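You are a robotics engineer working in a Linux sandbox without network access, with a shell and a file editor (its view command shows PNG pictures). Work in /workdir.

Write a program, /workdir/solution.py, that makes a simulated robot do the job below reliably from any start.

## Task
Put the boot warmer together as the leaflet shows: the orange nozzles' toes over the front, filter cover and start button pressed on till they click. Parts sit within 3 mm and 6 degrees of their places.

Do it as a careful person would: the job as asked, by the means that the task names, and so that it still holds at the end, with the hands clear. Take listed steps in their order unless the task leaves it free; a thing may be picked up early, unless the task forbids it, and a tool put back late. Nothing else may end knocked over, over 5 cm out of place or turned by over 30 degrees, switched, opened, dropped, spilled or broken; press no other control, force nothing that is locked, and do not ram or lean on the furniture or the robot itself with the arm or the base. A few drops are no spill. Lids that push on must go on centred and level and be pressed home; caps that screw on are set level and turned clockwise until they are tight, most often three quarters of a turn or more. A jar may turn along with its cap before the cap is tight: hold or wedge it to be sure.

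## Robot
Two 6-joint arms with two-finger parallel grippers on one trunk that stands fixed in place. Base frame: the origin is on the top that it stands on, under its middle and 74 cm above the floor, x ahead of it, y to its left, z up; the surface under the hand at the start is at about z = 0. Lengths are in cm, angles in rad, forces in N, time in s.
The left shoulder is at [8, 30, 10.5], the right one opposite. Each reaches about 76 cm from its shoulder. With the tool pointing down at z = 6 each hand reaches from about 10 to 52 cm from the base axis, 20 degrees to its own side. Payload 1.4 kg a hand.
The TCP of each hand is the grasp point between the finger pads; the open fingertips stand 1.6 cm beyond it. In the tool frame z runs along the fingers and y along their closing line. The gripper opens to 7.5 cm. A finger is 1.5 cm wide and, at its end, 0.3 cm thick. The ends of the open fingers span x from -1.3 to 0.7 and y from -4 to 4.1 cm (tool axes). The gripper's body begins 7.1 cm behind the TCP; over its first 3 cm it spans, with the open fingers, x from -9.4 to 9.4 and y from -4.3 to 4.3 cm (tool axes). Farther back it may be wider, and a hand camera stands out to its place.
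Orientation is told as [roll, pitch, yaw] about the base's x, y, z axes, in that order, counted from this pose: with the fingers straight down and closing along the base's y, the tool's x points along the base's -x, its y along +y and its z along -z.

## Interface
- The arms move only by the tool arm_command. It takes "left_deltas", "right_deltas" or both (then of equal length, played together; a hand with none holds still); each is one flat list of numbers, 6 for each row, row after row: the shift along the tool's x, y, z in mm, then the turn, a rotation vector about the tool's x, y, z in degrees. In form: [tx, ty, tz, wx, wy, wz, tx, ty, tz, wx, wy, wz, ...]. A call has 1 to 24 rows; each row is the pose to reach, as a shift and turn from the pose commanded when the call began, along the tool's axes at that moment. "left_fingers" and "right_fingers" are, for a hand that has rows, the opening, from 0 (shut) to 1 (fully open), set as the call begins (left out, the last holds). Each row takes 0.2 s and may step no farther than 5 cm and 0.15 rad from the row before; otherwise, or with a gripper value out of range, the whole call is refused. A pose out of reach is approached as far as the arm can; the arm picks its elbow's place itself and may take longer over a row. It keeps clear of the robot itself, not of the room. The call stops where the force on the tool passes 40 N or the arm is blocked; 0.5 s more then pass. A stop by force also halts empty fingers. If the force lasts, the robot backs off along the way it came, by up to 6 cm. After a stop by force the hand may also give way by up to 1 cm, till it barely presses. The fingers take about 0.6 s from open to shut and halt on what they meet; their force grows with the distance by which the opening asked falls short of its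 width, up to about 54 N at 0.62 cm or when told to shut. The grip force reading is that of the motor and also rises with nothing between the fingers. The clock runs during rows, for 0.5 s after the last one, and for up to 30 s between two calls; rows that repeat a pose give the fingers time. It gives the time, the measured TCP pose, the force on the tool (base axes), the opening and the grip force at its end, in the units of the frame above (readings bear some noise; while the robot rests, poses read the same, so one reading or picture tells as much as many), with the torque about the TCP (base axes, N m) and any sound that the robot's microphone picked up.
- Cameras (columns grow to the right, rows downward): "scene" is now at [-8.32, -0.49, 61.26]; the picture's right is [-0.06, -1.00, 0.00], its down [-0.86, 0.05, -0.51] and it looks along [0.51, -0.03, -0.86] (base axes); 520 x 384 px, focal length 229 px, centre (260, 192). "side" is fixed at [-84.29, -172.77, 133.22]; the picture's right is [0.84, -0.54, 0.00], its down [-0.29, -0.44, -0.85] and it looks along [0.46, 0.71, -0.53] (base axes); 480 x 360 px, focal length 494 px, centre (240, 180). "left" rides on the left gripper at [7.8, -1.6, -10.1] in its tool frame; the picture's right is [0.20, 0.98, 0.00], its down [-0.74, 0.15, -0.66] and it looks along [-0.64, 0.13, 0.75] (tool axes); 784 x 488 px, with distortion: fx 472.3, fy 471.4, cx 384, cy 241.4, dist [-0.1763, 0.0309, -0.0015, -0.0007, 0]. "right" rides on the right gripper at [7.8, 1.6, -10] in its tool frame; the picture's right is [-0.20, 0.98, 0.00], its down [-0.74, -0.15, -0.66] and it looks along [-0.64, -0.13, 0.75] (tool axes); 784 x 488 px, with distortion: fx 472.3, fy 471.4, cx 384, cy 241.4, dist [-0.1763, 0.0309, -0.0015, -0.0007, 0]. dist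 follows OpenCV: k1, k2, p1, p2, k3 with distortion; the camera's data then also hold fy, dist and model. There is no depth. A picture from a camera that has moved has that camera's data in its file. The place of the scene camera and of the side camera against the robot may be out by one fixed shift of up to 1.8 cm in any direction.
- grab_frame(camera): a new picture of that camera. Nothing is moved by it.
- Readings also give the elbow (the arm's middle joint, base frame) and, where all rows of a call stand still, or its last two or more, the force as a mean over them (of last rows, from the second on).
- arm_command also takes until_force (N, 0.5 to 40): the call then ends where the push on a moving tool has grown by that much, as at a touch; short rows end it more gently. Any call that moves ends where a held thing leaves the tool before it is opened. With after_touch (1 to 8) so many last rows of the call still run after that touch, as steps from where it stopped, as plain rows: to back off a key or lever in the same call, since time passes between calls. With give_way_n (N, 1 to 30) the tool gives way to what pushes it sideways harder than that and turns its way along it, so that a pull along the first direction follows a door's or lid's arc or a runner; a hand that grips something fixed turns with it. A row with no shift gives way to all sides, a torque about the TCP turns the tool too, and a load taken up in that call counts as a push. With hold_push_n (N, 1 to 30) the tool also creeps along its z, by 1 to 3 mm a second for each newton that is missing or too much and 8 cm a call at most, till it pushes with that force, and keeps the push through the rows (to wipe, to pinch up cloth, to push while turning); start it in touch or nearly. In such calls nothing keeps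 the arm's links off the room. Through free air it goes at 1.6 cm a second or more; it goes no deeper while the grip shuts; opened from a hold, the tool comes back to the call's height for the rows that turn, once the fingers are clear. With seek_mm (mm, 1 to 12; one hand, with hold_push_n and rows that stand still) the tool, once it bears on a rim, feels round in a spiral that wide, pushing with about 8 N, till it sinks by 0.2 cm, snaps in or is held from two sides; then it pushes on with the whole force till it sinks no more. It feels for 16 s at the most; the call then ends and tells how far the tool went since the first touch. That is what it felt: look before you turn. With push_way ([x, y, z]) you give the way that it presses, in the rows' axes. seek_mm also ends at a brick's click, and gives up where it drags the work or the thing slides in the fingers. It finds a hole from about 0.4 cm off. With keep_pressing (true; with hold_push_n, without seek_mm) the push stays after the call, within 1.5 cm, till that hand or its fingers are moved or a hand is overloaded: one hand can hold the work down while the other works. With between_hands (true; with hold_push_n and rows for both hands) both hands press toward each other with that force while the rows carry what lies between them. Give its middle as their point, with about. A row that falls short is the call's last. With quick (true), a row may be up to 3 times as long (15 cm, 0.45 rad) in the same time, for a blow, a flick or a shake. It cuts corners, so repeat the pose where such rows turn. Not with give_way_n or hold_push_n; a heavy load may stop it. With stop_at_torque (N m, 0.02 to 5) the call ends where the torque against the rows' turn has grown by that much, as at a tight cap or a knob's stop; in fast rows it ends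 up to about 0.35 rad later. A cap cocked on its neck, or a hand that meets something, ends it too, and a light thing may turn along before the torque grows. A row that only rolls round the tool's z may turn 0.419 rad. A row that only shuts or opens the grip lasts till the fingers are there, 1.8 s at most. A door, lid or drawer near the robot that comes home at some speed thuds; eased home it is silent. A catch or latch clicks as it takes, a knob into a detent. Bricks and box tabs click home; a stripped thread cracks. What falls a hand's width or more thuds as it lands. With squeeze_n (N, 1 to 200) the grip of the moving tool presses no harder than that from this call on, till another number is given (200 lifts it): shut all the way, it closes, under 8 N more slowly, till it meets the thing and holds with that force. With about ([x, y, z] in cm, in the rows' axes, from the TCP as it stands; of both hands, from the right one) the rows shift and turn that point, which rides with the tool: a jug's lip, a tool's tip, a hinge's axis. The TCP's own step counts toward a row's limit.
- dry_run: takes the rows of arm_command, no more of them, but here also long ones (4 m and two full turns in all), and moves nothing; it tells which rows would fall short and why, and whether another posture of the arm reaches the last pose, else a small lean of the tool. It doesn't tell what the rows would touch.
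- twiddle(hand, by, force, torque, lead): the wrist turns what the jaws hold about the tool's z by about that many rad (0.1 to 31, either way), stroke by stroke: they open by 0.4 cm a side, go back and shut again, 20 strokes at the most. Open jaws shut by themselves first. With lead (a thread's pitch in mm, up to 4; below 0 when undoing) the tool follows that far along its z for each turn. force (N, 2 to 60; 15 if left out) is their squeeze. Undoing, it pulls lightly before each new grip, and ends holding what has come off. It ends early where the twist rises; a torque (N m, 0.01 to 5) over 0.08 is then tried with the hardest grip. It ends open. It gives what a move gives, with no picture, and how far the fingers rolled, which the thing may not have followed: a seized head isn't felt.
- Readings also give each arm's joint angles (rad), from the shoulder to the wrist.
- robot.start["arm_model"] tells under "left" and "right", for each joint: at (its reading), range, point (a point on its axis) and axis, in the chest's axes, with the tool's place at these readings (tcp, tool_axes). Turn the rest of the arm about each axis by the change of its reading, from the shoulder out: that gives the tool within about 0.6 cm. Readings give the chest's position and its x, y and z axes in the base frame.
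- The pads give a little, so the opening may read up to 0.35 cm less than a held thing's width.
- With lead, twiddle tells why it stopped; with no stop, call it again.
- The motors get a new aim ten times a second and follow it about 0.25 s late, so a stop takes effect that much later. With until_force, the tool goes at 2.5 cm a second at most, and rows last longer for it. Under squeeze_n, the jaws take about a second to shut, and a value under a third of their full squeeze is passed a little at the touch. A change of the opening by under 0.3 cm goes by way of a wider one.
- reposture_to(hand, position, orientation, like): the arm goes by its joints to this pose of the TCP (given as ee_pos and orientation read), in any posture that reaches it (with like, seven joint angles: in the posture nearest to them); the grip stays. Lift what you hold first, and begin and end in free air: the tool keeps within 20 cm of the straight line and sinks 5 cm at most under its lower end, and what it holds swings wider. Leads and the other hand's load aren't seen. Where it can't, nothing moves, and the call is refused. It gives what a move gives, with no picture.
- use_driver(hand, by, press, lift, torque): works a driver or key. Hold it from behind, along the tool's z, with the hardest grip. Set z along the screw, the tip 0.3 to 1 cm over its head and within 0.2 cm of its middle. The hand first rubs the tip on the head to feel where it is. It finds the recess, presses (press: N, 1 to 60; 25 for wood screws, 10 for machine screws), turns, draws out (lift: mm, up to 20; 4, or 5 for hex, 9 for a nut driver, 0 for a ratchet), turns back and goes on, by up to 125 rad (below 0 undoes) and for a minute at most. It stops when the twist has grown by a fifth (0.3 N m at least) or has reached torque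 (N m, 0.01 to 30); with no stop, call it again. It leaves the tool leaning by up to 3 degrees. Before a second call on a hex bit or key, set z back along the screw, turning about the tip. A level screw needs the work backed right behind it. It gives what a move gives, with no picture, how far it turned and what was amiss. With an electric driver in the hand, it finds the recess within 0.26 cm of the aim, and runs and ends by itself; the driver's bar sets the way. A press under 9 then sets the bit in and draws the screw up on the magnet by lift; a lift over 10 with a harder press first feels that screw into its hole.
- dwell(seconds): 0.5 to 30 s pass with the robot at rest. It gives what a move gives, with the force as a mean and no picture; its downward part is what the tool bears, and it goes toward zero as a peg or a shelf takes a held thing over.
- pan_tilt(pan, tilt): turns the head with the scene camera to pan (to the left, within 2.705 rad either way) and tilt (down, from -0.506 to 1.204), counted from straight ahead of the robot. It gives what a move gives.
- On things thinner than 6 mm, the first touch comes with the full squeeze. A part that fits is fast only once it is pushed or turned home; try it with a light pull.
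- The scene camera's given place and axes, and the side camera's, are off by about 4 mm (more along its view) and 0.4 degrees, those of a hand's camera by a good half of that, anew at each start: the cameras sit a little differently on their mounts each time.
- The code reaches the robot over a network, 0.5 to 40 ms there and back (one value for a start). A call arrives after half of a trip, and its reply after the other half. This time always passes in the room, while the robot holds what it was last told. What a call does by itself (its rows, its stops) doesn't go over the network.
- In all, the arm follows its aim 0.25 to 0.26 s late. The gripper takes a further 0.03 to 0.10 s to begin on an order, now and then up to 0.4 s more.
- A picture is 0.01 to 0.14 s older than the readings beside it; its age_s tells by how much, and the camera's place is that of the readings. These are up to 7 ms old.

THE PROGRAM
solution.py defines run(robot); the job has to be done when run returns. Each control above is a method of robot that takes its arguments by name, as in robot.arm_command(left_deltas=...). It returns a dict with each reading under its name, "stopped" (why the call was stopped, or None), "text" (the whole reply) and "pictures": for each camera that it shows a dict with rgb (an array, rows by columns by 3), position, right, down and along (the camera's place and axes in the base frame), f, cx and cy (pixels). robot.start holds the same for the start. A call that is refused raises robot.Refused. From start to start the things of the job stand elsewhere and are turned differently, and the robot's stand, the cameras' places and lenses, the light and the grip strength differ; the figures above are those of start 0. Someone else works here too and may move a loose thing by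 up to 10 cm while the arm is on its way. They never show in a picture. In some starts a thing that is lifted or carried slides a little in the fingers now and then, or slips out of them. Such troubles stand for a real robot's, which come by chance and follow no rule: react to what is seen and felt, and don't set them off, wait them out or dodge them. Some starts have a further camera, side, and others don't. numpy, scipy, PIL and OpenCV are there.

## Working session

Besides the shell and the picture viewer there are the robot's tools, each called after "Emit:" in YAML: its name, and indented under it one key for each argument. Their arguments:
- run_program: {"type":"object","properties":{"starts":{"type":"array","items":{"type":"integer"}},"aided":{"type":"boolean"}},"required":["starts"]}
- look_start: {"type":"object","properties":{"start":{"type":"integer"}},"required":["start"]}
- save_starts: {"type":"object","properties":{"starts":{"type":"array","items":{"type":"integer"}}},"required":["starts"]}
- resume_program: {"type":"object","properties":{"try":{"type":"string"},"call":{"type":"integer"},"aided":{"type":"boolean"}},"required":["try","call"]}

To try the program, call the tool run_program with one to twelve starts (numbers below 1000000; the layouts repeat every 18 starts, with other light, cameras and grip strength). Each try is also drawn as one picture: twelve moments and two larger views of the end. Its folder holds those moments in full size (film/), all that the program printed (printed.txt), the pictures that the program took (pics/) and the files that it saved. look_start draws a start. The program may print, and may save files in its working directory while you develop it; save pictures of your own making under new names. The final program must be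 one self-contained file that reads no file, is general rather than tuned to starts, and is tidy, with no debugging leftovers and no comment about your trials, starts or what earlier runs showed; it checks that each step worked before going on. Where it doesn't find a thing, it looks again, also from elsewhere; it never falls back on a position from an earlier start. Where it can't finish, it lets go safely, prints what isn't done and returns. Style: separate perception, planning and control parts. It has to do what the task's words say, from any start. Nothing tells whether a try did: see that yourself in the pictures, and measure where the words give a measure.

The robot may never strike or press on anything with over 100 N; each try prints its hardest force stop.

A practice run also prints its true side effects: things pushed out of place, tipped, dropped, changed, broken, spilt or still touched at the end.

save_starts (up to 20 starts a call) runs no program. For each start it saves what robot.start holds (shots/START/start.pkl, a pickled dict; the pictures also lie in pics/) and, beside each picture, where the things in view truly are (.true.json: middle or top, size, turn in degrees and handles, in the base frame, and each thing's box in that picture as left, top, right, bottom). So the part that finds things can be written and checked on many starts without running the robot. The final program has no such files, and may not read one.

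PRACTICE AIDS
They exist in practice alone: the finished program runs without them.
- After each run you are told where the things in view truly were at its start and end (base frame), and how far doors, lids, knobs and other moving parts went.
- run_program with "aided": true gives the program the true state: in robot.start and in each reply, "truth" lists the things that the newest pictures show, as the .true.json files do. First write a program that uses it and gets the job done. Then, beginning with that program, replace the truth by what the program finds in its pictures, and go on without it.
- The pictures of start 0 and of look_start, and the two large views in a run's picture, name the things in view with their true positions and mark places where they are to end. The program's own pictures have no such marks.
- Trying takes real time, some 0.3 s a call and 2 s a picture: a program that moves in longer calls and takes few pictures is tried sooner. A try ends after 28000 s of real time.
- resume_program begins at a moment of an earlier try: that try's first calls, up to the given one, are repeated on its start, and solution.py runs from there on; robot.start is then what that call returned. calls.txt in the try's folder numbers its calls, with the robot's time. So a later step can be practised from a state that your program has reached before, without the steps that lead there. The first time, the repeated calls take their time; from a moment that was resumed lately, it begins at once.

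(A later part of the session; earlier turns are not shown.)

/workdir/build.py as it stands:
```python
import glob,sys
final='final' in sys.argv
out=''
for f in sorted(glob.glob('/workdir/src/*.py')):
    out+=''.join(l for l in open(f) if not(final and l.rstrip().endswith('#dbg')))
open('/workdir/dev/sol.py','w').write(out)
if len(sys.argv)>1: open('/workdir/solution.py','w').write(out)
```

```bash
cd /workdir && sed -n 1,420p src/30_perception.py
```

```text
# ======================================================================================
# Perception
# ======================================================================================

def spreads(shifts, degrees):
    """Covariance of a twist from the standard deviations of its shifts and turns."""
    return np.diag(np.r_[np.broadcast_to(shifts, 3), np.broadcast_to(degrees, 3) * DEG] ** 2)


def reframe(covariance, frame):
    """Covariance of a twist in a frame, as that of the same twist in the frame's parent."""
    return adjoint(frame) @ covariance @ adjoint(frame).T


class Picture:
    """A camera's picture with its lens; points are given in the camera's frame."""

    GAMMA = 1.4  # blur is even in this power of the pixel values, so edges lie where they seem to

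    def __init__(self, data):
        self.rgb = data["rgb"].astype(np.float32)
        self.size = np.array(self.rgb.shape[1::-1])
        self.focal = np.array([data["f"], data.get("fy", data["f"])])
        self.centre = np.array([data["cx"], data["cy"]])
        self.lens = np.array(data.get("dist", np.zeros(5)))
        axes = np.array([data["right"], data["down"], data["along"]]).T
        self.stated_pose = pose(Rotation.from_matrix(axes).as_matrix(), data["position"])
        self.smooth = cv2.GaussianBlur((self.rgb / 255) ** self.GAMMA, (0, 0), 0.7)
        self.edge_maps = {}

    def project(self, points):
        """Pixels of points; those behind or far beside the camera fall outside the picture."""
        depth = np.maximum(points[..., 2], 1e-3)
        x, y = points[..., 0] / depth, points[..., 1] / depth
        if self.lens.any():
            k1, k2, p1, p2, k3 = self.lens
            r = np.minimum(x * x + y * y, 2.0)
            gain = 1 + r * (k1 + r * (k2 + r * k3))
            x, y = x * gain + 2 * p1 * x * y + p2 * (r + 2 * x * x), y * gain + 2 * p2 * x * y + p1 * (r + 2 * y * y)
        return np.stack([x, y], -1) * self.focal + self.centre

    def trace(self, points, steps):
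        """Pixels of edge samples, the edges' normals there and the samples' lengths in pixels."""
        pixels = self.project(points)
        along = (self.project(points + 0.05 * steps) - pixels) / 0.05
        return pixels, unit(along)[..., ::-1] * [-1, 1], norm(along)

    def contains(self, pixels, border=3):
        return ((pixels > border) & (pixels < self.size - 1 - border)).all(-1)

    def cells(self, pixels):
        """Row and column indices of pixels, kept within the picture."""
        whole = np.clip(pixels + 0.5, 0, self.size - 1).astype(int)
        return whole[..., 1], whole[..., 0]

    def edge_map(self, blur):
        """How clearly an edge runs through each pixel, for eight directions of its normal."""
        if not self.edge_maps:
            image = cv2.GaussianBlur(np.log(self.rgb + 40), (0, 0), 1.1)
            dx, dy = cv2.Sobel(image, -1, 1, 0, scale=1 / 8), cv2.Sobel(image, -1, 0, 1, scale=1 / 8)
            channel = np.argmax(dx * dx + dy * dy, 2)[..., None]
            dx, dy = np.take_along_axis(dx, channel, 2), np.take_along_axis(dy, channel, 2)
            power = dx * dx + dy * dy + 1e-12
            angles = np.arange(8, dtype=np.float32) * np.pi / 8
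            aligned = (dx * np.cos(angles) + dy * np.sin(angles)) ** 2 / power
            aligned = aligned * aligned * aligned
            sharp = aligned * aligned * power / (power + 0.02 ** 2)
            self.edge_maps[0] = sharp - 0.7 * sharp.mean(2, keepdims=True)
        if blur not in self.edge_maps:
            self.edge_maps[blur] = cv2.GaussianBlur(self.edge_maps[0], (0, 0), blur) * max(blur, 1.5)
        return self.edge_maps[blur]

    def edginess(self, pixels, normals, blur):
        direction = np.round(np.arctan2(normals[..., 1], normals[..., 0]) * 8 / np.pi).astype(int) % 8
        return self.edge_map(blur)[(*self.cells(pixels), direction)] * self.contains(pixels, 0)

    def nearest_edges(self, pixels, normals, shades, sigma):
        """Offset along each normal to the likeliest edge, and that edge's contrast."""
        reach = np.ceil(2.5 * sigma + 1)
        offsets = np.arange(-reach - 1.5, reach + 1.6, 0.5)
        lines = pixels[:, None] + normals[:, None] * offsets[:, None]
        profile = 0
        for aside in (-1.5, 0, 1.5):
            grid = (lines + aside * normals[:, None, ::-1] * [1, -1]).astype(np.float32)
            profile = profile + cv2.remap(self.smooth, grid, None, cv2.INTER_LINEAR, borderMode=cv2.BORDER_REPLICATE) / 3
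        change = profile[:, 2:] - profile[:, :-2]
        slope = norm(change)
        before, here, after = slope[:, :-2], slope[:, 1:-1], slope[:, 2:]
        peak = (here > before) & (here >= after) & (change[:, 1:-1].sum(2) * shades[:, None] >= 0)
        places = offsets[2:-2] + 0.25 * (before - after) / np.minimum(before - 2 * here + after, -1e-9) * peak
        logs = np.log(profile ** (1 / self.GAMMA) * 255 + 40)
        contrast = norm(logs[:, 3:-1] - logs[:, 1:-3]) / np.sqrt(3) * peak
        best = np.arange(len(pixels)), np.argmax(edge_weight(places, contrast, sigma), 1)
        return places[best], contrast[best]


def edge_weight(offset, contrast, sigma):
    clear = contrast ** 2 / (contrast ** 2 + 0.02 ** 2) * np.sqrt(np.minimum(contrast / 0.12, 1))
    return clear * np.exp(-0.5 * (offset / sigma) ** 2)


class Filter:
    """Error-state Kalman filter; each owner of a block of the state applies its own corrections."""

    def __init__(self):
        self.covariance = np.zeros((0, 0))
        self.owners = []

    def __len__(self):
        return len(self.covariance)

    def enrol(self, owner, size):
        block = slice(len(self), len(self) + size)
        self.covariance = np.pad(self.covariance, (0, size))
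        self.owners.append((owner, block))
        return block

    def stir(self, block, noise, keep=1.0):
        """Keeps that share of a block's error and adds fresh noise to it."""
        self.covariance[block] *= keep
        self.covariance[:, block] *= keep
        self.covariance[block, block] += noise

    def sensitivity(self, thing, observer):
        """How the thing's pose as the observer has it (a twist in its own frame) follows the state."""
        return adjoint(inverse(thing.pose())) @ (thing.jacobian() - observer.jacobian())

    def uncertainty(self, thing, observer):
        sensitivity = self.sensitivity(thing, observer)
        return sensitivity @ self.covariance @ sensitivity.T

    def fuse(self, thing, observer, match, floor):
        """Takes in a match of the thing in the observer's picture, trusting it no more than the floor."""
        soften = np.linalg.inv(np.eye(6) + match.information @ floor)
        information, pull = soften @ match.information, soften @ match.pull
        applied = np.zeros(len(self))
        for _ in range(3):
            sensitivity = self.sensitivity(thing, observer)
            gap = to_twist(inverse(thing.pose()) @ observer.pose() @ match.pose) + sensitivity @ applied
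            link = self.covariance @ sensitivity.T
            gain = link @ np.linalg.inv(np.eye(6) + information @ sensitivity @ link)
            step = gain @ (information @ gap + pull) - applied
            for owner, block in self.owners:
                owner.correct(step[block])
            applied += step
        self.covariance -= gain @ information @ link.T
        self.covariance = (self.covariance + self.covariance.T) / 2


class Hand:
    """Where an arm truly is: its readings, corrected by its estimated errors."""

    OFFSET, SAG, STAND, PLAY = (slice(6 * i, 6 * i + 6) for i in range(4))
    PLAY_NOISE = np.diag(np.array([0.13, 0.13, 0.16, 0.22, 0.28, 0.22]) * DEG) ** 2

    def __init__(self, name, start, estimator):
        self.name, self.estimator = name, estimator
        self.kinematics = Kinematics(start["arm_model"][name], np.array(start["chest position"]))
        self.errors = np.zeros(24)
        self.errors[self.SAG] = np.array([0, 0.07, 0.15, 0.45, 1.0, 0]) * DEG
        self.block = estimator.enrol(self, 24)
        self.read_pose = self.pose_in(start)
        self.q = self.kinematics.joints(self.read_pose)
        self.opening, self.held = FULL_OPENING, None
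        estimator.stir(self.block, self.first_covariance())
        self.camera = HandCamera(self, inverse(self.read_pose) @ Picture(start["pictures"][name]).stated_pose)

    def first_covariance(self):
        """The joints may be far out, but together they leave the fingertips near their readings."""
        sigmas = np.r_[np.full(6, 3.0 * DEG), np.array([0, 0.05, 0.1, 0.3, 0.8, 0]) * DEG,
                       np.full(3, 1.5), np.full(3, 0.7 * DEG), np.sqrt(np.diag(self.PLAY_NOISE))]
        covariance = np.diag(sigmas ** 2)
        x, y, _ = self.kinematics.origin
        for azimuth, distance in itertools.product((-0.8, 0.0, 0.8), (25, 42)):
            spot = shift(x + distance * np.cos(azimuth), y + distance * np.sin(azimuth), 8)
            rates = self.rates(self.kinematics.joints(spot @ hand_pose(azimuth, 0.3)))
            rates = (adjoint(inverse(spot)) @ rates)[:3]
            link = covariance @ rates.T
            covariance -= link @ np.linalg.solve(rates @ link + 2.5 ** 2 * np.eye(3), link.T)
        return covariance

    def doubt(self):
        """Opens the estimate of its errors to revision."""
        self.estimator.stir(self.block, 0.15 * self.first_covariance())

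    def pose_in(self, reading):
        rotation = Rotation.from_euler("xyz", reading[self.name + "_orientation"]).as_matrix()
        return pose(rotation @ FINGERS_DOWN, reading[self.name + "_ee_pos"])

    def update(self, read_pose):
        """Takes a new reading; the farther the arm has moved, the more its play has changed."""
        q = self.kinematics.joints(read_pose)
        travel = np.abs(q - self.q).max()
        if travel > 0.003:
            keep = 0.85 * np.exp(-travel / 0.4)
            self.errors[self.PLAY] *= keep
            self.estimator.stir(slice(self.block.stop - 6, self.block.stop), (1 - keep ** 2) * self.PLAY_NOISE, keep)
        self.read_pose, self.q = read_pose, q

    def bend(self, q, errors):
        return errors[..., self.OFFSET] + errors[..., self.PLAY] + errors[..., self.SAG] * self.kinematics.gravity_torque(q)

    def stand(self, errors):
        return shift(*self.kinematics.origin) @ from_twist(errors[..., self.STAND]) @ shift(*-self.kinematics.origin)

    def links(self, q, errors=None):
        """True frames of the links at these joint readings."""
        errors = self.errors if errors is None else errors
        stand = self.stand(errors)
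        return [stand @ link for link in self.kinematics.links(q + self.bend(q, errors))]

    def joints(self, tool):
        """Joint readings at which the tool truly has these poses."""
        true = self.kinematics.joints(inverse(self.stand(self.errors)) @ tool)
        return true - self.bend(true - self.bend(true, self.errors), self.errors)

    def pose(self):
        return self.links(self.q)[3]

    def rates(self, q):
        changed = self.links(q, self.errors + 1e-5 * np.eye(24))[3]
        return to_twist(changed @ inverse(self.links(q)[3])).T / 1e-5

    def jacobian(self):
        jacobian = np.zeros((6, len(self.estimator)))
        jacobian[:, self.block] = self.rates(self.q)
        return jacobian

    def correct(self, step):
        self.errors += step

    def balls(self, q):
        """Centres of the balls that cover the arm and its camera, and their radii."""
        links = self.links(q)
        centres = [carry(link, balls[:, :3]) for link, balls in zip(links, LINK_BALLS)]
        centres.append(carry(links[3], self.camera.local[None, :3, 3]))
        return np.concatenate(centres, -2), np.r_[np.vstack(LINK_BALLS)[:, 3], CAMERA_RADIUS]

    def column(self):
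        """Balls that cover the arm's fixed column."""
        x, y, _ = carry(self.stand(self.errors), self.kinematics.origin)
        return balls_along((x, y, 1.5), (x, y, 7), 4.0)

    def foot(self):
        """Balls that cover the room which the robot keeps free round the column and its plate."""
        x, y, _ = self.column()[0, :3]
        return np.vstack([self.column(), balls_along((x, y - 8, 3), (x, y + 8, 3), 4.0)])

    def fingers(self):
        return [Finger(self, side) for side in FINGERS]


class Frame:
    """Something with an uncertain pose in its parent (in the room, if it has none)."""

    def __init__(self, estimator):
        self.estimator, self.block = estimator, estimator.enrol(self, 6)
        self.parent, self.local = None, np.eye(4)

    def attach(self, parent, local, covariance):
        self.parent, self.local = parent, local
        self.estimator.stir(self.block, covariance, keep=0.0)

    def loosen(self, covariance):
        self.estimator.stir(self.block, covariance)

    def pose(self):
        return self.local if self.parent is None else self.parent.pose() @ self.local

    def jacobian(self):
        jacobian = np.zeros((6, len(self.estimator))) if self.parent is None else self.parent.jacobian()
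        jacobian[:, self.block] += adjoint(self.pose())
        return jacobian

    def correct(self, step):
        self.local = self.local @ from_twist(step)


class HandCamera(Frame):
    def __init__(self, hand, mount):
        super().__init__(hand.estimator)
        self.name, self.mount = hand.name, mount
        self.attach(hand, mount, spreads(0.2, 0.25))

    def take(self, picture):
        self.parent.update(picture.stated_pose @ inverse(self.mount))


class SceneCamera(Frame):
    """The head's camera: off by a fixed shift in the room and by a twist on its mount."""

    def __init__(self, estimator):
        super().__init__(estimator)
        self.name, self.stated = "scene", np.eye(4)
        self.attach(Frame(estimator), np.eye(4), spreads((0.35, 0.35, 0.6), 0.4))
        self.parent.loosen(spreads(0.8, 0.0))

    def take(self, picture):
        self.local = picture.stated_pose @ inverse(self.stated) @ self.local
        self.stated = picture.stated_pose


class Finger:
    """A finger in view, which tells how the hand's camera sits."""

    def __init__(self, hand, side):
        self.hand, self.shape, self.local = hand, FINGERS[side], shift(y=side * hand.opening / 2)

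    def pose(self):
        return self.hand.pose() @ self.local

    def jacobian(self):
        return self.hand.jacobian()


class Body(Frame):
    """A thing on the table, in a hand or in its place on the base."""

    def __init__(self, kind, estimator):
        super().__init__(estimator)
        self.kind, self.shape = kind, kind.shape
        self.lost = self.seated = self.latched = False

    @property
    def located(self):
        """Whether neither it nor the base that carries it is lost."""
        return not self.lost and not (isinstance(self.parent, Body) and self.parent.lost)

    def set_down(self, placed, distance, degrees):
        """Puts it on the table, uncertain by that much along the table."""
        self.attach(None, placed, spreads(0.02, 0.15))
        self.loosen(self.sliding(distance, degrees))
        self.lost = self.seated = self.latched = False

    def pin(self, base, seat):
        """Takes it to sit on a seat in the base's frame, where it has little play but to turn."""
        yaw = yaw_of(inverse(base.pose() @ seat) @ self.pose())
        keyed = self.kind.symmetry == 2
        self.attach(base, seat @ turn("z", np.pi * np.round(yaw / np.pi) if keyed else yaw),
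                    spreads((0.05, 0.05, 0.06), (0.2, 0.2, 0.4 if keyed else 4)))
        self.lost, self.seated = False, True

    def sliding(self, distance, degrees):
        """Covariance of a slide along the table."""
        return reframe(spreads((distance, distance, 0), (0, 0, degrees)), pose(self.pose()[:3, :3].T))

    def slack(self):
        """Covariance of how it may move unseen: in the fingers, on the base or along the table."""
        if isinstance(self.parent, Hand):
            return reframe(spreads((0.5, 0.05, 0.5), (0.5, 6, 0.5)), inverse(self.local))
        if self.parent is not None or lean_of(self.pose()) > 0.1:
            return reframe(spreads(0.5, 5), shift(*self.shape.middle))
        return self.sliding(1.0, min(8, 50 / self.shape.radius))

    def middle(self):
        return carry(self.pose(), self.shape.middle)


@dataclass
class Match:
    """A shape fitted to a picture's edges."""
    pose: np.ndarray         # in the camera's frame
    information: np.ndarray  # what the edges tell of a twist of that pose
    pull: np.ndarray         # the information times the twist that the edges alone ask for
    support: float           # share of the outline in view that lies on edges
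    shown: float             # share of the outline that is in view


class Sight:
    """A picture together with what may hide things in it."""

    def __init__(self, picture, camera, world):
        self.picture, self.camera, self.world = picture, camera, world
        self.random = np.random.default_rng(0)
        self.robot_depth = self.draw_robot()
        self.colours = None

    def draw_robot(self):
        """Depth image of the robot, but for the gripper that carries this camera."""
        balls = [POLE_BALLS]
        for hand in self.world.hands:
            balls.append(hand.column())
            if hand.camera is not self.camera:
                balls.append(np.column_stack(hand.balls(hand.q)))
        balls = np.vstack(balls)
        centres = carry(inverse(self.camera.pose()), balls[:, :3])
        depth = np.full(self.picture.size[::-1], np.inf, np.float32)
        for centre, radius in sorted(zip(centres, balls[:, 3] + 0.5), key=lambda ball: -ball[0][2]):
            if centre[2] > 1.2 * radius:
                corners = self.picture.project(rounded(centre[None], radius))
                cv2.fillConvexPoly(depth, cv2.convexHull(np.clip(corners, -4000, 4000).astype(np.int32)), centre[2])
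        return depth

    def screens(self, thing):
        """Shapes that may hide the thing, each with the camera's pose in its frame and a margin."""
        eye = self.camera.pose()
        screens = [(body.shape, inverse(body.pose()) @ eye, -0.1) for body in self.world.bodies
                   if body is not thing and body.located and (thing is None or body.parent is not thing)]
        for hand in self.world.hands:
            own = hand.camera is self.camera
            margin = 0.2 if thing is not None and thing is hand.held else 0.3 if own else 0.6
            screens += [(finger.shape, inverse(finger.pose()) @ eye, margin) for finger in hand.fingers()
                        if not (isinstance(thing, Finger) and thing.shape is finger.shape and own)]
        return screens

    def in_view(self, points, screens):
        pixels = self.picture.project(points)
        shown = self.picture.contains(pixels) & (points[:, 2] < self.robot_depth[self.picture.cells(pixels)])
        way = unit(points.mean(0))
        cone = np.arccos(np.clip(unit(points) @ way, -1, 1)).max()
        for shape, eye, margin in screens:
            centre = carry(inverse(eye), shape.middle)
            width = np.arcsin((shape.radius + 1) / norm(centre)) if shape.radius + 1 < norm(centre) else np.pi
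            if shown.any() and np.arccos(np.clip(unit(centre) @ way, -1, 1)) < cone + width:
                shown[shown] = ~shape.hides(eye[:3, 3], carry(eye, points[shown]), margin)
        return shown

    def shows(self, points):
```

```bash
cd /workdir && sed -n 421,780p src/30_perception.py
```

```text
        """Which points of the room are in view."""
        return self.in_view(carry(inverse(self.camera.pose()), points), self.screens(None))

    def outline(self, shape, placed, screens):
        """Indices of a shape's edge samples that are in view, and their share of its whole outline."""
        eye = inverse(placed)[:3, 3]
        samples = shape.outline(eye, finest=2.6 * norm(eye - shape.middle) / self.picture.focal[0])
        if len(samples) == 0:
            return samples, 0.0
        if shape is BASE.shape:
            screens = screens + [(body.shape, inverse(placed @ body.local), -0.1) for body in self.world.on_base()]
        shown = self.in_view(carry(placed, shape.points[samples]), screens)
        return samples[shown], shown.mean()

    def trace(self, shape, placed, samples):
        return self.picture.trace(carry(placed, shape.points[samples]), shape.steps[samples] @ placed[:3, :3].T)

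    def pixel_rates(self, shape, placed, samples, normals):
        """How far the samples move along their normals with a twist of the shape."""
        points = shape.points[samples]
        moved = self.picture.project(carry(placed, points + 1e-3 * np.eye(4, 3)[:, None]))
        rates = ((moved[:3] - moved[3]) * normals).sum(-1).T / 1e-3
        return np.c_[rates, np.cross(points, rates)]

    def explore(self, shape, placed, samples, covariance, blur):
        """Cross-entropy search for the twist that lays the outline on edges."""
        _, normals, lengths = self.trace(shape, placed, samples)
        chosen = self.random.choice(len(samples), min(len(samples), 220), replace=False, p=lengths / lengths.sum())
        points, normals = shape.points[samples[chosen]], normals[chosen]
        covariance = covariance + 1e-9 * np.eye(6)
        prior, mean, scatter = np.linalg.inv(covariance), np.zeros(6), covariance
        for step in [b for b in (8.0, 5.0, 3.0) if b < blur] + [2.0, 1.2]:
            twists = self.random.multivariate_normal(mean, scatter, 1500 if blur > 8 else 600, method="eigh")
            twists[0] = mean
            pixels = self.picture.project(carry(placed @ from_twist(twists), points))
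            scores = self.picture.edginess(pixels, normals, step).mean(1) - 0.003 * (twists @ prior * twists).sum(1)
            best = twists[np.argsort(-scores)[:len(twists) // 22]]
            mean, scatter = best[:len(best) // 3].mean(0), 1.2 * np.cov(best.T) + 1e-4 * covariance
        return mean

    def fit(self, shape, expected, covariance, screens):
        """Fits a shape, expected at a pose in the camera's frame, to the edges; None if it is out of view."""
        placed = expected
        samples, shown = self.outline(shape, placed, screens)
        if len(samples) < 12:
            return None
        rates = self.pixel_rates(shape, placed, samples, self.trace(shape, placed, samples)[1])
        doubt = np.sqrt(np.percentile((rates @ covariance * rates).sum(1), 80))
        if doubt > 1.8:
            placed = expected @ from_twist(self.explore(shape, placed, samples, covariance, doubt))
        for number, sigma in enumerate((2.5, 2.0, 1.5, 1.2, 1.2)):
            if number in (0, 2):
                samples, shown = self.outline(shape, placed, screens)
                if len(samples) < 12:
                    return None
            pixels, normals, lengths = self.trace(shape, placed, samples)
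            offsets, contrast = self.picture.nearest_edges(pixels, normals, shape.shade[samples], sigma)
            lengths = np.minimum(lengths / 8, 1)
            weights = edge_weight(offsets, contrast, sigma) * lengths / 1.2 ** 2
            rates = self.pixel_rates(shape, placed, samples, normals)
            information, pull = rates.T @ (rates * weights[:, None]), rates.T @ (offsets * weights)
            twist = to_twist(inverse(expected) @ placed)
            step = np.linalg.solve(np.eye(6) + covariance @ information, covariance @ pull - twist)
            placed, pull = placed @ from_twist(step), pull - information @ step
        on_edge = contrast ** 4 / (contrast ** 4 + 0.014 ** 4) / (1 + (offsets / 1.1) ** 4)
        return Match(placed, information, pull, float(on_edge @ lengths / lengths.sum()), shown)

    def likeness(self, colour, pixels, fallen=False):
        """How well these pixels suit a colour given against the table's, from 0 to 1; what lies catches more light."""
        if self.colours is None:
            logs = np.log(cv2.GaussianBlur(self.picture.rgb, (0, 0), 0.8) + 8)
            colours = np.dstack([logs[..., 0] - logs[..., 1], logs[..., 2] - logs[..., 1], logs.mean(2)])
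            self.colours = colours - self.table_colour(colours)
        scatter = np.array([0.09, 0.09, 0.36 + 0.14 * fallen]) + np.array([0.2, 0.2, 0.25]) * norm(np.array(colour[:2]))
        offsets = self.colours[self.picture.cells(pixels)] - colour - 0.2 * fallen * UP
        return np.exp(-0.5 * norm(offsets / scatter) ** 2)

    def table_colour(self, colours):
        points = carry(inverse(self.camera.pose()), box(np.arange(5, 52), np.arange(-45, 46), [0]))
        shown = self.in_view(points, self.screens(None))
        seen = colours[self.picture.cells(self.picture.project(points[shown]))] if shown.sum() > 30 else colours.reshape(-1, 3)
        low, high = np.percentile(seen[:, 2], (50, 90))
        return np.median(seen[(seen[:, 2] >= low) & (seen[:, 2] <= high)], 0)

    def colour_match(self, kind, placed, screens):
        """How well the colour within the outline suits a kind; None if too little of it is in view."""
        shape = kind.shape
        inner = carry(placed, shape.middle + 0.7 * (shape.skin - shape.middle))
        shown, fallen = self.in_view(inner, screens), lean_of(self.camera.pose() @ placed) > 0.5
        return self.likeness(kind.colour, self.picture.project(inner[shown]), fallen).mean() if shown.mean() > 0.25 else None

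    def coarseness(self, placed):
        """Size of a pixel at a pose in the camera's frame."""
        return norm(placed[:3, 3]) / self.picture.focal[0]

    def on_table(self, kind, placed, screens):
        """Whether what surrounds a thing at this pose in the room has the table's colour."""
        x, y, _ = carry(placed, kind.shape.middle)
        around = carry(inverse(self.camera.pose()), ring(kind.shape.radius + 1.5, 0, x, y))
        shown = self.in_view(around, screens)
        return shown.sum() < 8 or np.percentile(self.likeness((0, 0, -0.2), self.picture.project(around[shown])), 70) > 0.3

    def guesses(self, kind, rest, xs, ys, count):
        """The likeliest poses of a kind resting in that way on a part of the table."""
        shape, view = kind.shape, inverse(self.camera.pose())
        step = float(np.clip(shape.radius / 7, 0.5, 1.3))
        spots = box(np.arange(*xs, step), np.arange(*ys, step), [0])
        middles = carry(view, spots + carry(rest, shape.middle))
        around = self.picture.project(middles[:, None] + 0.3 * shape.radius * ring(1, 0, corners=6) @ view[:3, :3].T)
        colour = self.likeness(kind.colour, around, lean_of(rest) > 0.5).mean(1)
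        keep = np.nonzero(self.in_view(middles, self.screens(None)) & (colour > 0.12))[0]
        upright_round = kind.symmetry == 0 and abs(rest[2, 2]) > 0.99
        yaws = np.arange(0, 2 * np.pi / max(kind.symmetry * (rest[2, 2] > 0.99), 1), 1.3 * step / shape.radius)
        yaws = np.zeros(1) if upright_round else yaws
        keep = keep[np.argsort(-colour[keep])[:60000 // len(yaws)]]
        if len(keep) == 0:
            return []
        blur = float(np.clip(np.round(0.4 * step * self.picture.focal[0] / np.median(middles[keep, 2])), 1.2, 8.0))
        poses = pose(position=spots[keep])[:, None] @ turn("z", yaws) @ rest
        scores = np.array([self.template_scores(shape, view @ poses[:, i], blur) for i in range(len(yaws))]).T
        scores += 0.15 * colour[keep, None]
        guesses = []
        while len(guesses) < count and scores.max() > 0:
            spot, yaw = np.unravel_index(np.argmax(scores), scores.shape)
            guesses.append(poses[spot, yaw])
            near = norm(spots[keep] - spots[keep[spot]]) < max(1.5, 0.25 * shape.radius)
            scores[np.ix_(near, np.cos(yaws - yaws[yaw]) > 0.7)] = 0
        return guesses

    def template_scores(self, shape, poses, blur):
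        ways = unit(inverse(poses)[:, :3, 3] - shape.middle)
        sectors = np.round(np.c_[np.arctan2(ways[:, 1], ways[:, 0]), np.arcsin(ways[:, 2])] / (10 * DEG)).astype(int)
        codes = sectors[:, 0] * 100 + sectors[:, 1]
        _, first, which = np.unique(codes, return_index=True, return_inverse=True)
        samples = np.array([shape.template(*sectors[i]) for i in first])[which]
        axes = np.swapaxes(poses[:, :3, :3], 1, 2)
        pixels, normals, _ = self.picture.trace(shape.points[samples] @ axes + poses[:, None, :3, 3], shape.steps[samples] @ axes)
        return self.picture.edginess(pixels, normals, blur).mean(1)

    def detect(self, kind, rests, xs, ys, count):
        """Candidates for a kind on a part of the table, the best first: (merit, pose in the room, match)."""
        found, eye, screens = [], self.camera.pose(), self.screens(None)
        for rest in rests:
            for guess in self.guesses(kind, rest, xs, ys, count):
                slack = reframe(spreads((0.4, 0.4, 0.12), (0.4, 0.4, 40 / kind.shape.radius)), pose(guess[:3, :3].T))
                match = self.fit(kind.shape, inverse(eye) @ guess, slack, screens)
                colour = self.colour_match(kind, match.pose, screens) if match else None
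                if colour is not None and self.on_table(kind, guess, screens):
                    by_shape = np.clip(1 - 2.2 * self.coarseness(match.pose), 0.45, 0.8)
                    merit = match.support * min(1, by_shape + colour) * min(1, 0.3 + match.shown)
                    moved = eye @ match.pose @ inverse(guess)
                    level = turn("z", yaw_of(moved)) @ guess
                    level[:2, 3] = (eye @ match.pose)[:2, 3]
                    found.append((merit, level, match))
                    dbg.candidate(kind, level, match, colour, merit)  #dbg
        return sorted(found, key=lambda candidate: -candidate[0])


class World:
    """What is known of the room: the arms, the cameras and the things."""

    TABLE = (-3, 66), (-72, 72)
    GOOD_SUPPORT, FAIR_SUPPORT, POOR_SUPPORT = 0.72, 0.55, 0.42
    GOOD_MERIT, FAIR_MERIT = 0.68, 0.45

    def __init__(self, start):
        self.estimator = Filter()
        self.hands = [Hand(name, start, self.estimator) for name in ("left", "right")]
        self.scene_camera = SceneCamera(self.estimator)
        self.bodies = []

    def other(self, hand):
        return self.hands[1 - self.hands.index(hand)]

    def all_of(self, kind):
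        return [body for body in self.bodies if body.kind is kind]

    @property
    def base(self):
        return self.all_of(BASE)[0]

    def on_base(self):
        return [body for body in self.bodies if isinstance(body.parent, Body)]

    def adrift(self, kind):
        """The things of a kind that are lost, and neither held nor taken to be on their seats."""
        return [body for body in self.all_of(kind) if body.lost and not body.seated and body.parent not in self.hands]

    def missing(self):
        """The kinds of which not all are accounted for."""
        return [kind for kind in KINDS if len(self.all_of(kind)) - len(self.adrift(kind)) < kind.count]

    def sight(self, camera, data):
        picture = Picture(data)
        camera.take(picture)
        return Sight(picture, camera, self)

    def match(self, sight, thing, extra=0.0):
        covariance = self.estimator.uncertainty(thing, sight.camera) + extra + self.floor(sight, thing)
        return sight.fit(thing.shape, inverse(sight.camera.pose()) @ thing.pose(), covariance, sight.screens(thing))

    def floor(self, sight, thing):
        """What a picture cannot tell of a thing's pose, however clear its edges."""
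        eye = inverse(thing.pose()) @ sight.camera.pose()
        ray = thing.shape.middle - eye[:3, 3]
        floor = spreads(0.01 + 0.15 * norm(ray) / sight.picture.focal[0], 0.1)
        floor[:3, :3] += np.outer(ray, ray) * (0.012 / thing.shape.radius) ** 2
        return floor

    def fuse(self, sight, thing, match):
        self.estimator.fuse(thing, sight.camera, match, self.floor(sight, thing))

    def refresh(self, sight, subject=None):
        """Refines all that a picture shows, the biggest first; tells whether it shows the subject."""
        eye = sight.camera.pose()[:3, 3]
        bodies = sorted((body for body in self.bodies if body.kind is not LEAFLET),
                        key=lambda body: -body.shape.radius / norm(body.middle() - eye))
        if sight.camera is not self.scene_camera and not self.bears_out(sight, bodies):
            dbg.log("DOUBT", sight.camera.name)  #dbg
            sight.camera.parent.doubt()
        return subject in [body for body in bodies if self.track(sight, body, body is subject)]

    def bears_out(self, sight, bodies):
        """Whether a picture agrees with the things on the table; if not, its camera is not where it seems."""
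        votes = []
        for body in bodies:
            match = self.match(sight, body) if body.parent is None and not body.lost else None
            if match and match.shown > 0.4:
                votes.append(match.support > 0.65)
            if votes.count(True) == 2 or votes.count(False) == 2:
                break
        return votes.count(False) < 2

    def track(self, sight, body, closely):
        """Refines a body's pose and tells whether it was seen; it may have moved a little, or be lost."""
        match, slack = self.match(sight, body), None
        if match is None or isinstance(body.parent, Body) and body.parent.lost:
            return False
        clear_view = match.shown > (0.15 if closely else 0.4)
        if clear_view and (closely or not body.seated):
            match, slack = self.rematch(sight, body, match, (0.9, 0.7) if closely else (0.75, 0.6))
        dbg.tracked(sight, body, match, slack)  #dbg
        if match.support < (self.GOOD_SUPPORT if body.lost else self.FAIR_SUPPORT):
            body.lost |= clear_view and (closely or match.support < self.POOR_SUPPORT)
            return False
        if body.lost and not clear_view:
            return False
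        if slack is not None:
            body.loosen(slack)
            body.seated = False
        at_rest = body.parent is None and slack is None and not body.lost and body.kind is not BASE
        if not (at_rest and sight.camera is self.scene_camera):  # the same view would only repeat its errors
            self.fuse(sight, body, match)
        body.lost = False
        return True

    def rematch(self, sight, body, match, enough):
        """A clearly better match, near or farther off, with the slack that it takes; else the given one."""
        taken, expected = None, carry(match.pose, body.shape.skin)
        for slack, support in zip((body.slack(), 9 * body.slack()), enough):
            other = self.match(sight, body, slack) if match.support < support else None
            if other is None or other.support < max(match.support + 0.08, 0.65) or other.shown < 0.6 * match.shown:
                continue
            colour = sight.colour_match(body.kind, other.pose, sight.screens(body))
            aside = norm(np.cross(unit(expected), carry(other.pose, body.shape.skin))).max()
            if aside > 0.35 if body.seated else colour is None or colour > 0.08 or body.parent is not None:
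                match, taken = other, slack
        return match, taken

    def hear(self, hand, sound):
        """A snap latches the part that is nearest to the hand, and a pop undoes that."""
        parts = self.all_of(BUTTON) + self.all_of(COVER)
        for word in re.findall("snap|click|pop", sound) if parts else []:
            min(parts, key=lambda part: norm(part.middle() - hand.pose()[:3, 3])).latched = word != "pop"

    def see_fingers(self, sight):
        for finger in sight.camera.parent.fingers():
            match = self.match(sight, finger)
            dbg.tracked(sight, finger, match)  #dbg
            if match and match.support > self.FAIR_SUPPORT:
                self.estimator.fuse(finger, sight.camera, match, spreads(0.06, 0.6))

    def overlaps(self, kind, placed):
        """Whether a thing at this pose would stand in another, in the robot or behind the leaflet."""
        skin, middle = carry(placed, kind.shape.skin), carry(placed, kind.shape.middle)
        balls = np.vstack([POLE_BALLS[:1]] + [hand.column() for hand in self.hands])
        if (norm(skin[:, None] - balls[:, :3]) < balls[:, 3] - 2).any():
            return True
        for leaflet in self.all_of(LEAFLET):
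            x, y, z = carry(inverse(leaflet.pose()), skin).T
            if ((x > 0.5 + z) & (np.abs(y) < leaflet.shape.high[1])).any():
                return True
        inner = (skin + middle) / 2
        return any(body.shape.box_distance(carry(inverse(body.pose()), inner)).min() < 0
                   for body in self.bodies if body.located and body.kind is not LEAFLET)

    def discover(self, sight, caution=0.45):
        """Looks through a picture for what is missing, and returns the doubtful finds.

        What was seen before may have fallen over. The coarser a find's pixels, the more caution asks of it.
        """
        for kinds in ([BASE], [LEAFLET, PAN], KINDS[3:], KINDS[2:]):
            candidates = []
            for kind in filter(kinds.__contains__, self.missing()):
                rests = kind.rests() if self.adrift(kind) else kind.rests()[:1]
                candidates += [(kind, *found) for found in sight.detect(kind, rests, *self.TABLE, 4 + 3 * kind.count)]
            for kind, merit, placed, match in sorted(candidates, key=lambda candidate: -candidate[1]):
                coarseness = sight.coarseness(match.pose) * min(1, 6 / kind.shape.radius)
                if merit > self.GOOD_MERIT + caution * coarseness and kind in self.missing() and not self.overlaps(kind, placed):
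                    self.adopt(sight, kind, placed, match)
        return [(merit, carry(placed, kind.shape.middle)) for kind, merit, placed, _ in candidates
                if merit > self.FAIR_MERIT and kind in self.missing() and not self.overlaps(kind, placed)]

    def adopt(self, sight, kind, placed, match):
        if self.adrift(kind):
            body = min(self.adrift(kind), key=lambda body: norm(body.middle() - placed[:3, 3]))
        else:
            body = Body(kind, self.estimator)
            self.bodies.append(body)
        body.set_down(placed, 3.0, 10)
        self.fuse(sight, body, match)
        doubt = sight.coarseness(match.pose) + 2 * (1 - match.support * match.shown)
        body.loosen(body.sliding(doubt, 20 * doubt / kind.shape.radius))


class SearchMap:
    """Where on the table the missing things are likeliest to be."""

    def __init__(self, world, overview):
        self.spots = box(np.arange(0, 64, 2.5), np.arange(-66, 67, 2.5), [1.5])
        self.chance = np.where(overview.shows(self.spots), 0.1, 1.0)
        for body in world.bodies:
            local = carry(inverse(body.pose()), self.spots)
            if body in world.adrift(body.kind):
                self.chance += 3 * self.around(body.middle(), 9)
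            elif body.kind is LEAFLET:
                self.chance[(local[:, 0] > 0) & (np.abs(local[:, 1]) < body.shape.high[1])] = 0

    def around(self, point, radius):
        return np.exp(-0.5 * (norm((self.spots - point)[:, :2]) / radius) ** 2)

    def note(self, finds):
        """Raises the chances at doubtful finds."""
        for merit, point in finds:
            self.chance = np.maximum(self.chance, 60 * merit ** 3 * self.around(point, 2.5))

    def best_spot(self):
        spot = self.spots[np.argmax(np.exp(-0.5 * (cdist(self.spots, self.spots) / 7) ** 2) @ self.chance)]
        self.chance[norm(self.spots - spot) < 9] *= 0.2
        return spot

    def rule_out(self, sight):
        self.chance[sight.shows(self.spots) & (norm(self.spots - sight.camera.pose()[:3, 3]) < 50)] *= 0.1
```

```bash
cd /workdir && cat dev/p0.txt dev/p1.txt; sed -n 215,373p src/20_models.py
```

```text
    return Shape([turned_piece(profile)], [mouth(0.5)], gap=0.2)


def cover_shape():
    slots = [Mark(rectangle((x - 0.15, x + 0.15), (-1.75, 1.75), 3.8), UP, width=0.3)
             for x in 0.9 * np.arange(-4, 5)]
    rim = Mark(rectangle((-4.6, 4.6), (-2.3, 2.3), 0)[::-1], -UP, shade=0)
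    return Shape([Piece(box((-4.93, 4.93), (-2.635, 2.635), (0, 3.78)), sharp=True)], slots + [rim])


def finger_shape(side):
    """Finger with its pad in the plane y = 0 of the tool, lying toward side * y."""
    knee = [(0.65, 0.74, -1.18), (0.65, 0, -1.18), (-2.95, 0.07, -1.18), (-2.95, 0.5, -1.18)]
    tip = [(0.62, 0, 1.52), (0.62, 0.28, 1.52), (-0.61, 0, 1.48), (-0.61, 0.15, 1.48)]
    root = [(0.6, 2.35, -4.9), (0.65, 2.4, -6.3), (0.65, 0.3, -6.3), (-7.7, 0.4, -6.5), (-7.7, 1.0, -6.5),
            (-1.5, 2.4, -6.5)]
    rack = box((-7.0, 0.8), (-3.9 if side < 0 else 0.0, 2.3), (-8.0, -6.4 if side < 0 else -7.0))
    return Shape([Piece(np.array(corners) * [1, side, 1]) for corners in (tip + knee, knee + root, rack)], gap=0.2)


def leaflet_shape():
    """The leaflet's board, which leans back from its foot toward +x."""
    board = carry(turn("y", 35 * DEG), box((0, 0.2), (-21.7, 21.7), (0, 30.7)))
    return Shape([Piece(board)], gap=0.6)


@dataclass
class Grip:
    """Way to hold a thing, in its frame: the pads close across the azimuth, on one of the anchors."""
    azimuth: float
    width: float
    anchors: list
    depth: float = 0.0  # how far beyond the TCP the anchor lies


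@dataclass(eq=False)
class Kind:
    """A kind of thing.

    symmetry: turns about z that leave it the same (0 for any turn).
    colour: its red/green and blue/green log ratios and its brightness, against the table.
    falls: the directions in its frame that can point down once it has fallen over.
    """
    name: str
    shape: Shape
    count: int
    symmetry: int
    colour: tuple
    grips: list = field(default_factory=list)
    falls: list = field(default_factory=list)
    reversible: bool = False  # the same upside down

    def turns(self, step=15 * DEG):
        """The poses, relative to its own, in which it looks the same."""
        count = self.symmetry or round(2 * np.pi / step)
        return turn("z", np.arange(count) * 2 * np.pi / count)

    def equivalents(self):
        """Its turns, and those upside down if it is reversible."""
        flips = [np.eye(4)] + [shift(z=self.shape.high[2]) @ turn("x", np.pi)] * self.reversible
        return np.concatenate([flip @ self.turns() for flip in flips])

    def rests(self):
        """The poses in which it can lie on the table with its middle over the origin, upright first."""
        corners = np.vstack([piece.corners for piece in self.shape.pieces])
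        rests = [shift(*-self.shape.middle[:2])]
        for down in unit(np.array(self.falls, float).reshape(-1, 3)):
            axis = np.cross(down, -UP) if down[2] < 0.999 else np.array([1.0, 0.0, 0.0])
            lying = from_twist(np.r_[0, 0, 0, unit(axis) * np.arccos(-down[2])])
            rests.append(shift(*-carry(lying, self.shape.middle)[:2], -carry(lying, corners)[:, 2].min()) @ lying)
        return rests


def round_grip(radius, heights, depth=0.0):
    return [Grip(0.0, 2 * radius, [(0, 0, z) for z in heights], depth)]


def plug_shape(radius, height):
    return Shape([turned_piece([(radius, 0), (radius, height)], sharp=True)], gap=0.2)


SIDE, FLANK = (1, 0, 0), (0, 1, 0)
BASE = Kind("base", base_shape(), 1, 1, (-0.04, 0.06, -0.71))
LEAFLET = Kind("leaflet", leaflet_shape(), 1, 1, (0.03, -0.05, -0.05))
PAN = Kind("drip pan", pan_shape(), 1, 2, (-0.27, 0.40, -0.58),
           [Grip(0.0, 5.6, [(x, 0, 0.95) for x in (0, 1.5, -1.5, 3, -3)], 1.0)], [UP, FLANK])
CEDAR = Kind("cedar cartridge", plug_shape(1.19, 3.16), 1, 0, (0.31, -0.28, -0.72),
             round_grip(1.2, (2.45, 1.6), 1.0), [SIDE], reversible=True)
FILTER = Kind("air filter", plug_shape(1.585, 3.16), 1, 0, (0.0, 0.0, 0.2),
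              round_grip(1.6, (2.45, 1.6), 1.0), [SIDE], reversible=True)
BUTTON = Kind("start button", button_shape(), 1, 0, (0.97, -0.07, -0.88), round_grip(1.4, (0.95,), 1.0), [SIDE, UP])
COVER = Kind("filter cover", cover_shape(), 1, 2, (-0.03, 0.04, -0.25), [Grip(0.0, 5.28, [(0, 0, 2.3)])], [UP, FLANK, SIDE])
GREY = Kind("grey tube", tube_shape(GREY_LENGTH), 4, 0, (-0.03, 0.02, -0.68), round_grip(1.985, (6.3, 4.5)), [SIDE, UP])
BLACK = Kind("black tube", tube_shape(BLACK_LENGTH), 2, 0, (0.0, -0.01, -1.44), round_grip(1.985, (3.5,)), [SIDE, UP])
TEAL = Kind("teal nozzle", teal_shape(), 2, 0, (-0.61, 0.05, -0.92), round_grip(1.98, (2.2,)), [SIDE, (0.98, 0, 0.21)])
ORANGE = Kind("orange nozzle", orange_shape(), 2, 1, (0.5, -0.5, -0.48),
              [Grip(side * np.pi / 2, 3.52, [(0, -0.3, 4.9)], 0.5) for side in (1, -1)]
              + [Grip(azimuth, 6.47, [(0, -1.27, 4.9)], 0.3) for azimuth in (0, np.pi)],
              [(1, -0.05, 0), (-1, -0.05, 0), FLANK, (0, 0.08, 1), (0, -0.25, 0.97), (0, -0.86, -0.51)])
KINDS = [BASE, LEAFLET, PAN, ORANGE, TEAL, BUTTON, CEDAR, COVER, FILTER, GREY, BLACK]


@dataclass(eq=False)
class Slot:
    """Place of a part, with its seat in the base's frame."""
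    kind: Kind
    seat: np.ndarray
    depth: float         # how far the part sinks once it has met its counterpart
    below: "Slot" = None
    drop: float = 0.0    # how far above its seat it is let go
    hurdle: float = 0.0  # how far something that it has to clear stands above its counterpart
    clicks: bool = False
    part: "Body" = None

    @property
    def done(self):
        return self.part is not None and (self.part.latched or not self.clicks)


def leaflet_steps():
    """The leaflet's steps after the first, each with the slots that it fills in any order."""
    def on_top(kind, below):
        return Slot(kind, below.seat @ shift(z=below.kind.shape.high[2] - NECK), NECK, below)

    pan = Slot(PAN, shift(0, SPIGOTS[0][1], DECK), SPIGOT_TOP - DECK)
    tubes = [Slot(GREY, shift(x, y, DECK + PAN_FLOOR), SPIGOT_TOP - DECK - PAN_FLOOR, pan) for x, y in SPIGOTS]
    risers = [on_top(BLACK, tube) for tube in (tubes[0], tubes[3])]
    return [[pan],
            [Slot(kind, shift(*well, DECK), BLOCK_TOP - DECK, drop=0.4)
             for kind, well in ((CEDAR, CEDAR_WELL), (FILTER, FILTER_WELL))],
            [Slot(BUTTON, shift(*PEG, DECK), PEG_TOP - DECK, drop=0.2, clicks=True),
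             Slot(COVER, shift(*BLOCK, DECK), BLOCK_TOP - DECK, drop=0.3, hurdle=1.4, clicks=True)],
            tubes,
            [on_top(TEAL, tube) for tube in tubes[1:3]],
            risers,
            [on_top(ORANGE, riser) for riser in risers]]


def balls_along(start, end, radius):
    """Rows of (x, y, z, radius) that cover a rod."""
    count = int(np.ceil(norm(np.subtract(end, start)) / (0.8 * radius))) + 1
    return np.c_[np.linspace(start, end, count), np.full(count, radius)]


FINGERS = {side: finger_shape(side) for side in (1, -1)}
FINGER_SKINS = {side: thin_out(shape.points[shape.piece_of < 2], 0.8) for side, shape in FINGERS.items()}
FINGER_TIP = np.array([(x, 0.0, 1.52) for x in (-0.61, 0.62)])
FULL_OPENING = 7.5
SHOULDER_BALLS = np.vstack([balls_along((0, y, 0), (0, y, 5.5), 3.5) for y in (-1.4, 1.4)])
LINK_BALLS = [
    np.vstack([SHOULDER_BALLS, balls_along((0, 0, 9), (0, 0, 19), 4.0), balls_along((0, 0, 20), (0, 0, 26.4), 5.6)]),
    balls_along((-6, 0, 2), (0, 0, 25.2), 4.4),
    balls_along((-4.5, 0, 5.5), (1, 0, 4), 4.2),
    np.vstack([balls_along((-4.4, 0, -17), (-4.4, 0, -10.2), 3.5)]
              + [balls_along((x, -3.4, -8.6), (x, 3.4, -8.6), 1.8) for x in (-8.0, -5.4, -2.8, -0.2)]
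              + [balls_along((1, 0, -10.5), (6, 0, -11), 1.7)])]
CAMERA_RADIUS = 2.3
POLE_BALLS = np.vstack([[(0, 0, 0, 7.0)], balls_along((0, 0, 5), (-2, 0, 12), 4.2),
                        balls_along((-2, 0, 12), (-15, 0, 45), 2.8), balls_along((-15, 0, 45), (-15, 0, 62), 2.8)])
```

```bash
cd /workdir && sleep 200; cat dev/p0.txt dev/p1.txt; ps aux | grep t_plan | head
```

```text
0 25s(10) dri:r20/0.3 ced:r20/0.0 air:r20/0.0 fil:r20/0.2 sta:l10/0.3 gre:r20/0.0 gre:r20/0.0 gre:r20/0.1 gre:l30/0.1 tea:r20/0.2 tea:r40/0.2 bla:r30/0.4 bla:l40/0.5 ora:r40/0.9 ora>T:r30/4.5 ora:l50/0.8
1 27s(9) dri:l10/0.2 air:l20/0.0 ced:l30/0.7 fil>T:r15/3.1 fil:l10/0.0 sta:l10/0.0 gre:l20/0.0 gre:l20/0.0 gre:l20/0.0 gre:r30/0.1 tea:l30/0.1 tea:l20/0.2 bla:l30/0.2 bla:r40/0.5 ora:l40/1.7 ora>T:r15/4.6 ora:r50/0.5
2 28s(9) dri:r10/0.2 air:r20/0.0 ced:r10/0.0 fil:r10/0.1 sta:l10/0.0 gre:l20/0.0 gre:r20/0.0 gre:r20/0.0 gre:l20/0.1 tea:r30/0.1 tea:l20/0.1 bla:l30/0.1 bla:r30/0.1 ora:r50/1.2 ora>T:r30/5.2 ora:l40/0.9
3 36s(11) dri:l10/0.2 ced:r20/0.0 air:l20/0.0 fil>T:r0/3.2 fil:l20/0.1 sta:l10/0.0 gre:r20/0.0 gre:r20/0.0 gre:l20/0.0 gre:r40/0.3 tea:l30/0.1 tea:r30/0.1 bla:r30/0.1 bla:l30/0.2 ora>T:l15/3.9 ora:r40/0.7 ora>T:r0/4.4 ora:r40/0.3
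4 24s(8) dri:l30/3.0 air:l10/0.0 ced:r30/0.1 fil>T:r0/3.3 fil:l10/0.2 sta:l20/0.0 gre:l20/0.0 gre:l20/0.1 gre:r40/0.2 gre:r30/0.1 tea:l30/0.1 tea:r40/0.2 bla:l30/0.1 bla:r40/0.2 ora:l40/0.7 ora:r50/0.9
5 27s(8) dri:r10/1.0 ced:r30/0.4 air:r20/0.2 fil:r10/0.1 sta:r20/0.1 gre:r20/0.0 gre:r20/0.0 gre:r20/0.1 gre:l30/0.1 tea:r30/0.1 tea:l40/0.2 bla:l40/0.2 bla:r30/0.2 ora>T:l0/4.5 ora:l50/0.4 ora>T:r15/4.3 ora:r40/0.9
6 24s(7) dri:l10/0.2 ced:r10/0.3 air:r10/0.0 fil:r0/0.3 sta:l10/0.0 gre:l20/0.1 gre:r20/0.0 gre:l20/0.0 gre:l40/1.0 tea:l30/0.1 tea:l30/0.2 bla:l40/0.2 bla:r30/0.1 ora>T:r15/4.3 ora:r50/1.1 ora:l40/1.8
9 20s(7) dri:l30/0.6 air:l40/0.2 ced:r30/0.2 fil:r10/0.1 sta:l30/0.3 gre:r20/0.0 gre:r20/0.1 gre:r30/0.3 gre:l20/1.7 tea:r30/0.2 tea:r40/0.4 bla:r30/0.1 bla:l30/0.1 ora:r40/0.3 ora:l50/1.2
10 30s(9) dri:l0/0.6 air:r20/0.0 ced:r40/0.8 fil:r20/0.1 sta:l10/0.0 gre:l20/0.0 gre:l20/0.0 gre:l30/0.1 gre:r20/0.0 tea:l30/0.1 tea:l30/0.1 bla:l20/0.3 bla:r30/0.1 ora>T:r0/4.6 ora:l60/1.4 ora>T:l0/4.3 ora:l40/0.4
11 25s(9) dri:r20/0.3 ced:r20/0.0 air:r20/0.1 fil:r10/0.4 sta:l20/0.4 gre:r20/0.0 gre:l30/0.1 gre:l20/0.0 gre:r30/0.3 tea:r30/0.1 tea:l30/0.1 bla:r30/0.1 bla:l30/0.1 ora:r50/0.9 ora>T:r0/4.2 ora:l50/0.9
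12 26s(10) dri:l10/1.6 air:l10/0.0 ced:l10/0.1 fil:r50/0.4 sta:l10/0.0 gre:l20/0.0 gre:l20/0.1 gre:l20/0.1 gre:l40/0.4 tea:l20/0.1 tea:r50/0.4 bla:l30/0.1 bla:l30/1.2 ora:l40/0.3 ora>T:l15/3.7 ora:l50/0.6
13 41s(13) dri:l30/2.2 air:l20/0.1 ced:r10/0.0 fil:r10/0.1 sta:l20/0.1 gre:r20/0.0 gre:l20/0.0 gre:r20/0.1 gre:l20/0.0 tea:l40/0.3 tea:r30/0.7 bla:r50/0.6 bla>T:r0/3.2 bla:l30/0.1 ora>T:l0/4.3 ora:r40/1.0 ora>T:r15/3.8 ora:l50/0.8
14 29s(8) dri:l20/0.4 ced:r10/0.0 air:r10/1.1 fil:r10/0.3 sta:l10/0.0 gre:r20/0.0 gre:r20/0.0 gre:l20/0.0 gre:l20/0.1 tea:l30/0.2 tea:r20/0.7 bla:r20/0.3 bla:l30/0.1 ora>T:l15/4.4 ora:l60/1.4 ora>T:r30/4.0 ora:l40/0.5
15 28s(9) dri:l40/1.0 ced:r10/0.1 air:r10/0.1 fil:r10/0.1 sta:r30/0.2 gre:r20/0.0 gre:r20/0.0 gre:r20/0.1 gre:l40/0.2 tea:r30/0.1 tea:r30/0.8 bla:r30/0.1 bla:r30/0.4 ora>T:l0/3.6 ora:r40/0.2 ora>T:r0/4.4 ora:l60/1.1
agent     4061  0.0  0.0   4320  2644 ?        S    21:50   0:00 grep t_plan
```

```bash
cd /workdir && sleep 50; tail -n 2 dev/p0.txt; tail -n 2 dev/p1.txt; grep -c '!\|FAIL' dev/p0.txt dev/p1.txt; python3 build.py dev; ls dev/exp.py; cat dev/sm.py
```

```text
7 30s(9) dri:l20/0.3 air:l20/0.0 ced:r20/0.2 fil:r30/0.6 sta:l20/0.0 gre:l20/0.0 gre:l20/0.1 gre:r30/0.1 gre:l30/0.3 tea:l30/0.3 tea:r30/0.2 bla:l30/0.1 bla:r30/0.1 ora>T:r0/3.6 ora:l40/0.4 ora>T:l15/4.6 ora:r50/0.7
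8 27s(7) dri:l10/0.2 air:r20/0.0 ced:r20/0.0 fil:r20/0.3 sta:l10/0.0 gre:l20/0.0 gre:l20/0.0 gre:r20/0.0 gre:l20/0.1 tea:l30/0.3 tea:l20/0.4 bla:l30/0.4 bla:r30/0.1 FAIL-orange nozzle ora:l40/1.6
16 26s(9) dri:r20/2.8 ced:r10/0.0 air:r10/0.0 sta:r40/1.3 fil:r20/0.2 gre:r20/0.0 gre:r40/0.2 gre:r60/0.8 gre>T:r15/4.4 gre:r20/0.0 tea:r30/0.2 tea:r30/0.3 bla:r30/0.2 bla:r30/0.3 ora:r40/0.7 ora>T:l0/3.7 ora:r40/0.2
17 25s(8) dri:r10/0.3 air:r20/0.0 ced:r10/0.0 fil:r10/0.1 sta:l20/0.0 gre:r20/0.0 gre:r20/0.0 gre:r20/0.0 gre:l30/0.2 tea:l50/0.4 tea:r40/0.4 bla:r30/0.2 bla:l40/0.2 ora>T:l0/4.2 ora:r40/0.9 ora>T:r15/4.6 ora:l50/1.0
dev/p0.txt:1
dev/p1.txt:0
import sys,re
for run in sys.argv[1:]:
    print('==',run); n=0
    for i,l in enumerate(open(run+'/log.txt')):
        l=re.sub(r' +',' ',l.strip()).replace('[ ','[')
        if l.startswith(('TRANSFER','SETBACK','misfit','FOUND')) or 'heard' in l or 'stopped' in l: print(i,l[:210] if 'heard' not in l else l[:8]+l[l.index('F ['):])ls: cannot access 'dev/exp.py': No such file or directory
```

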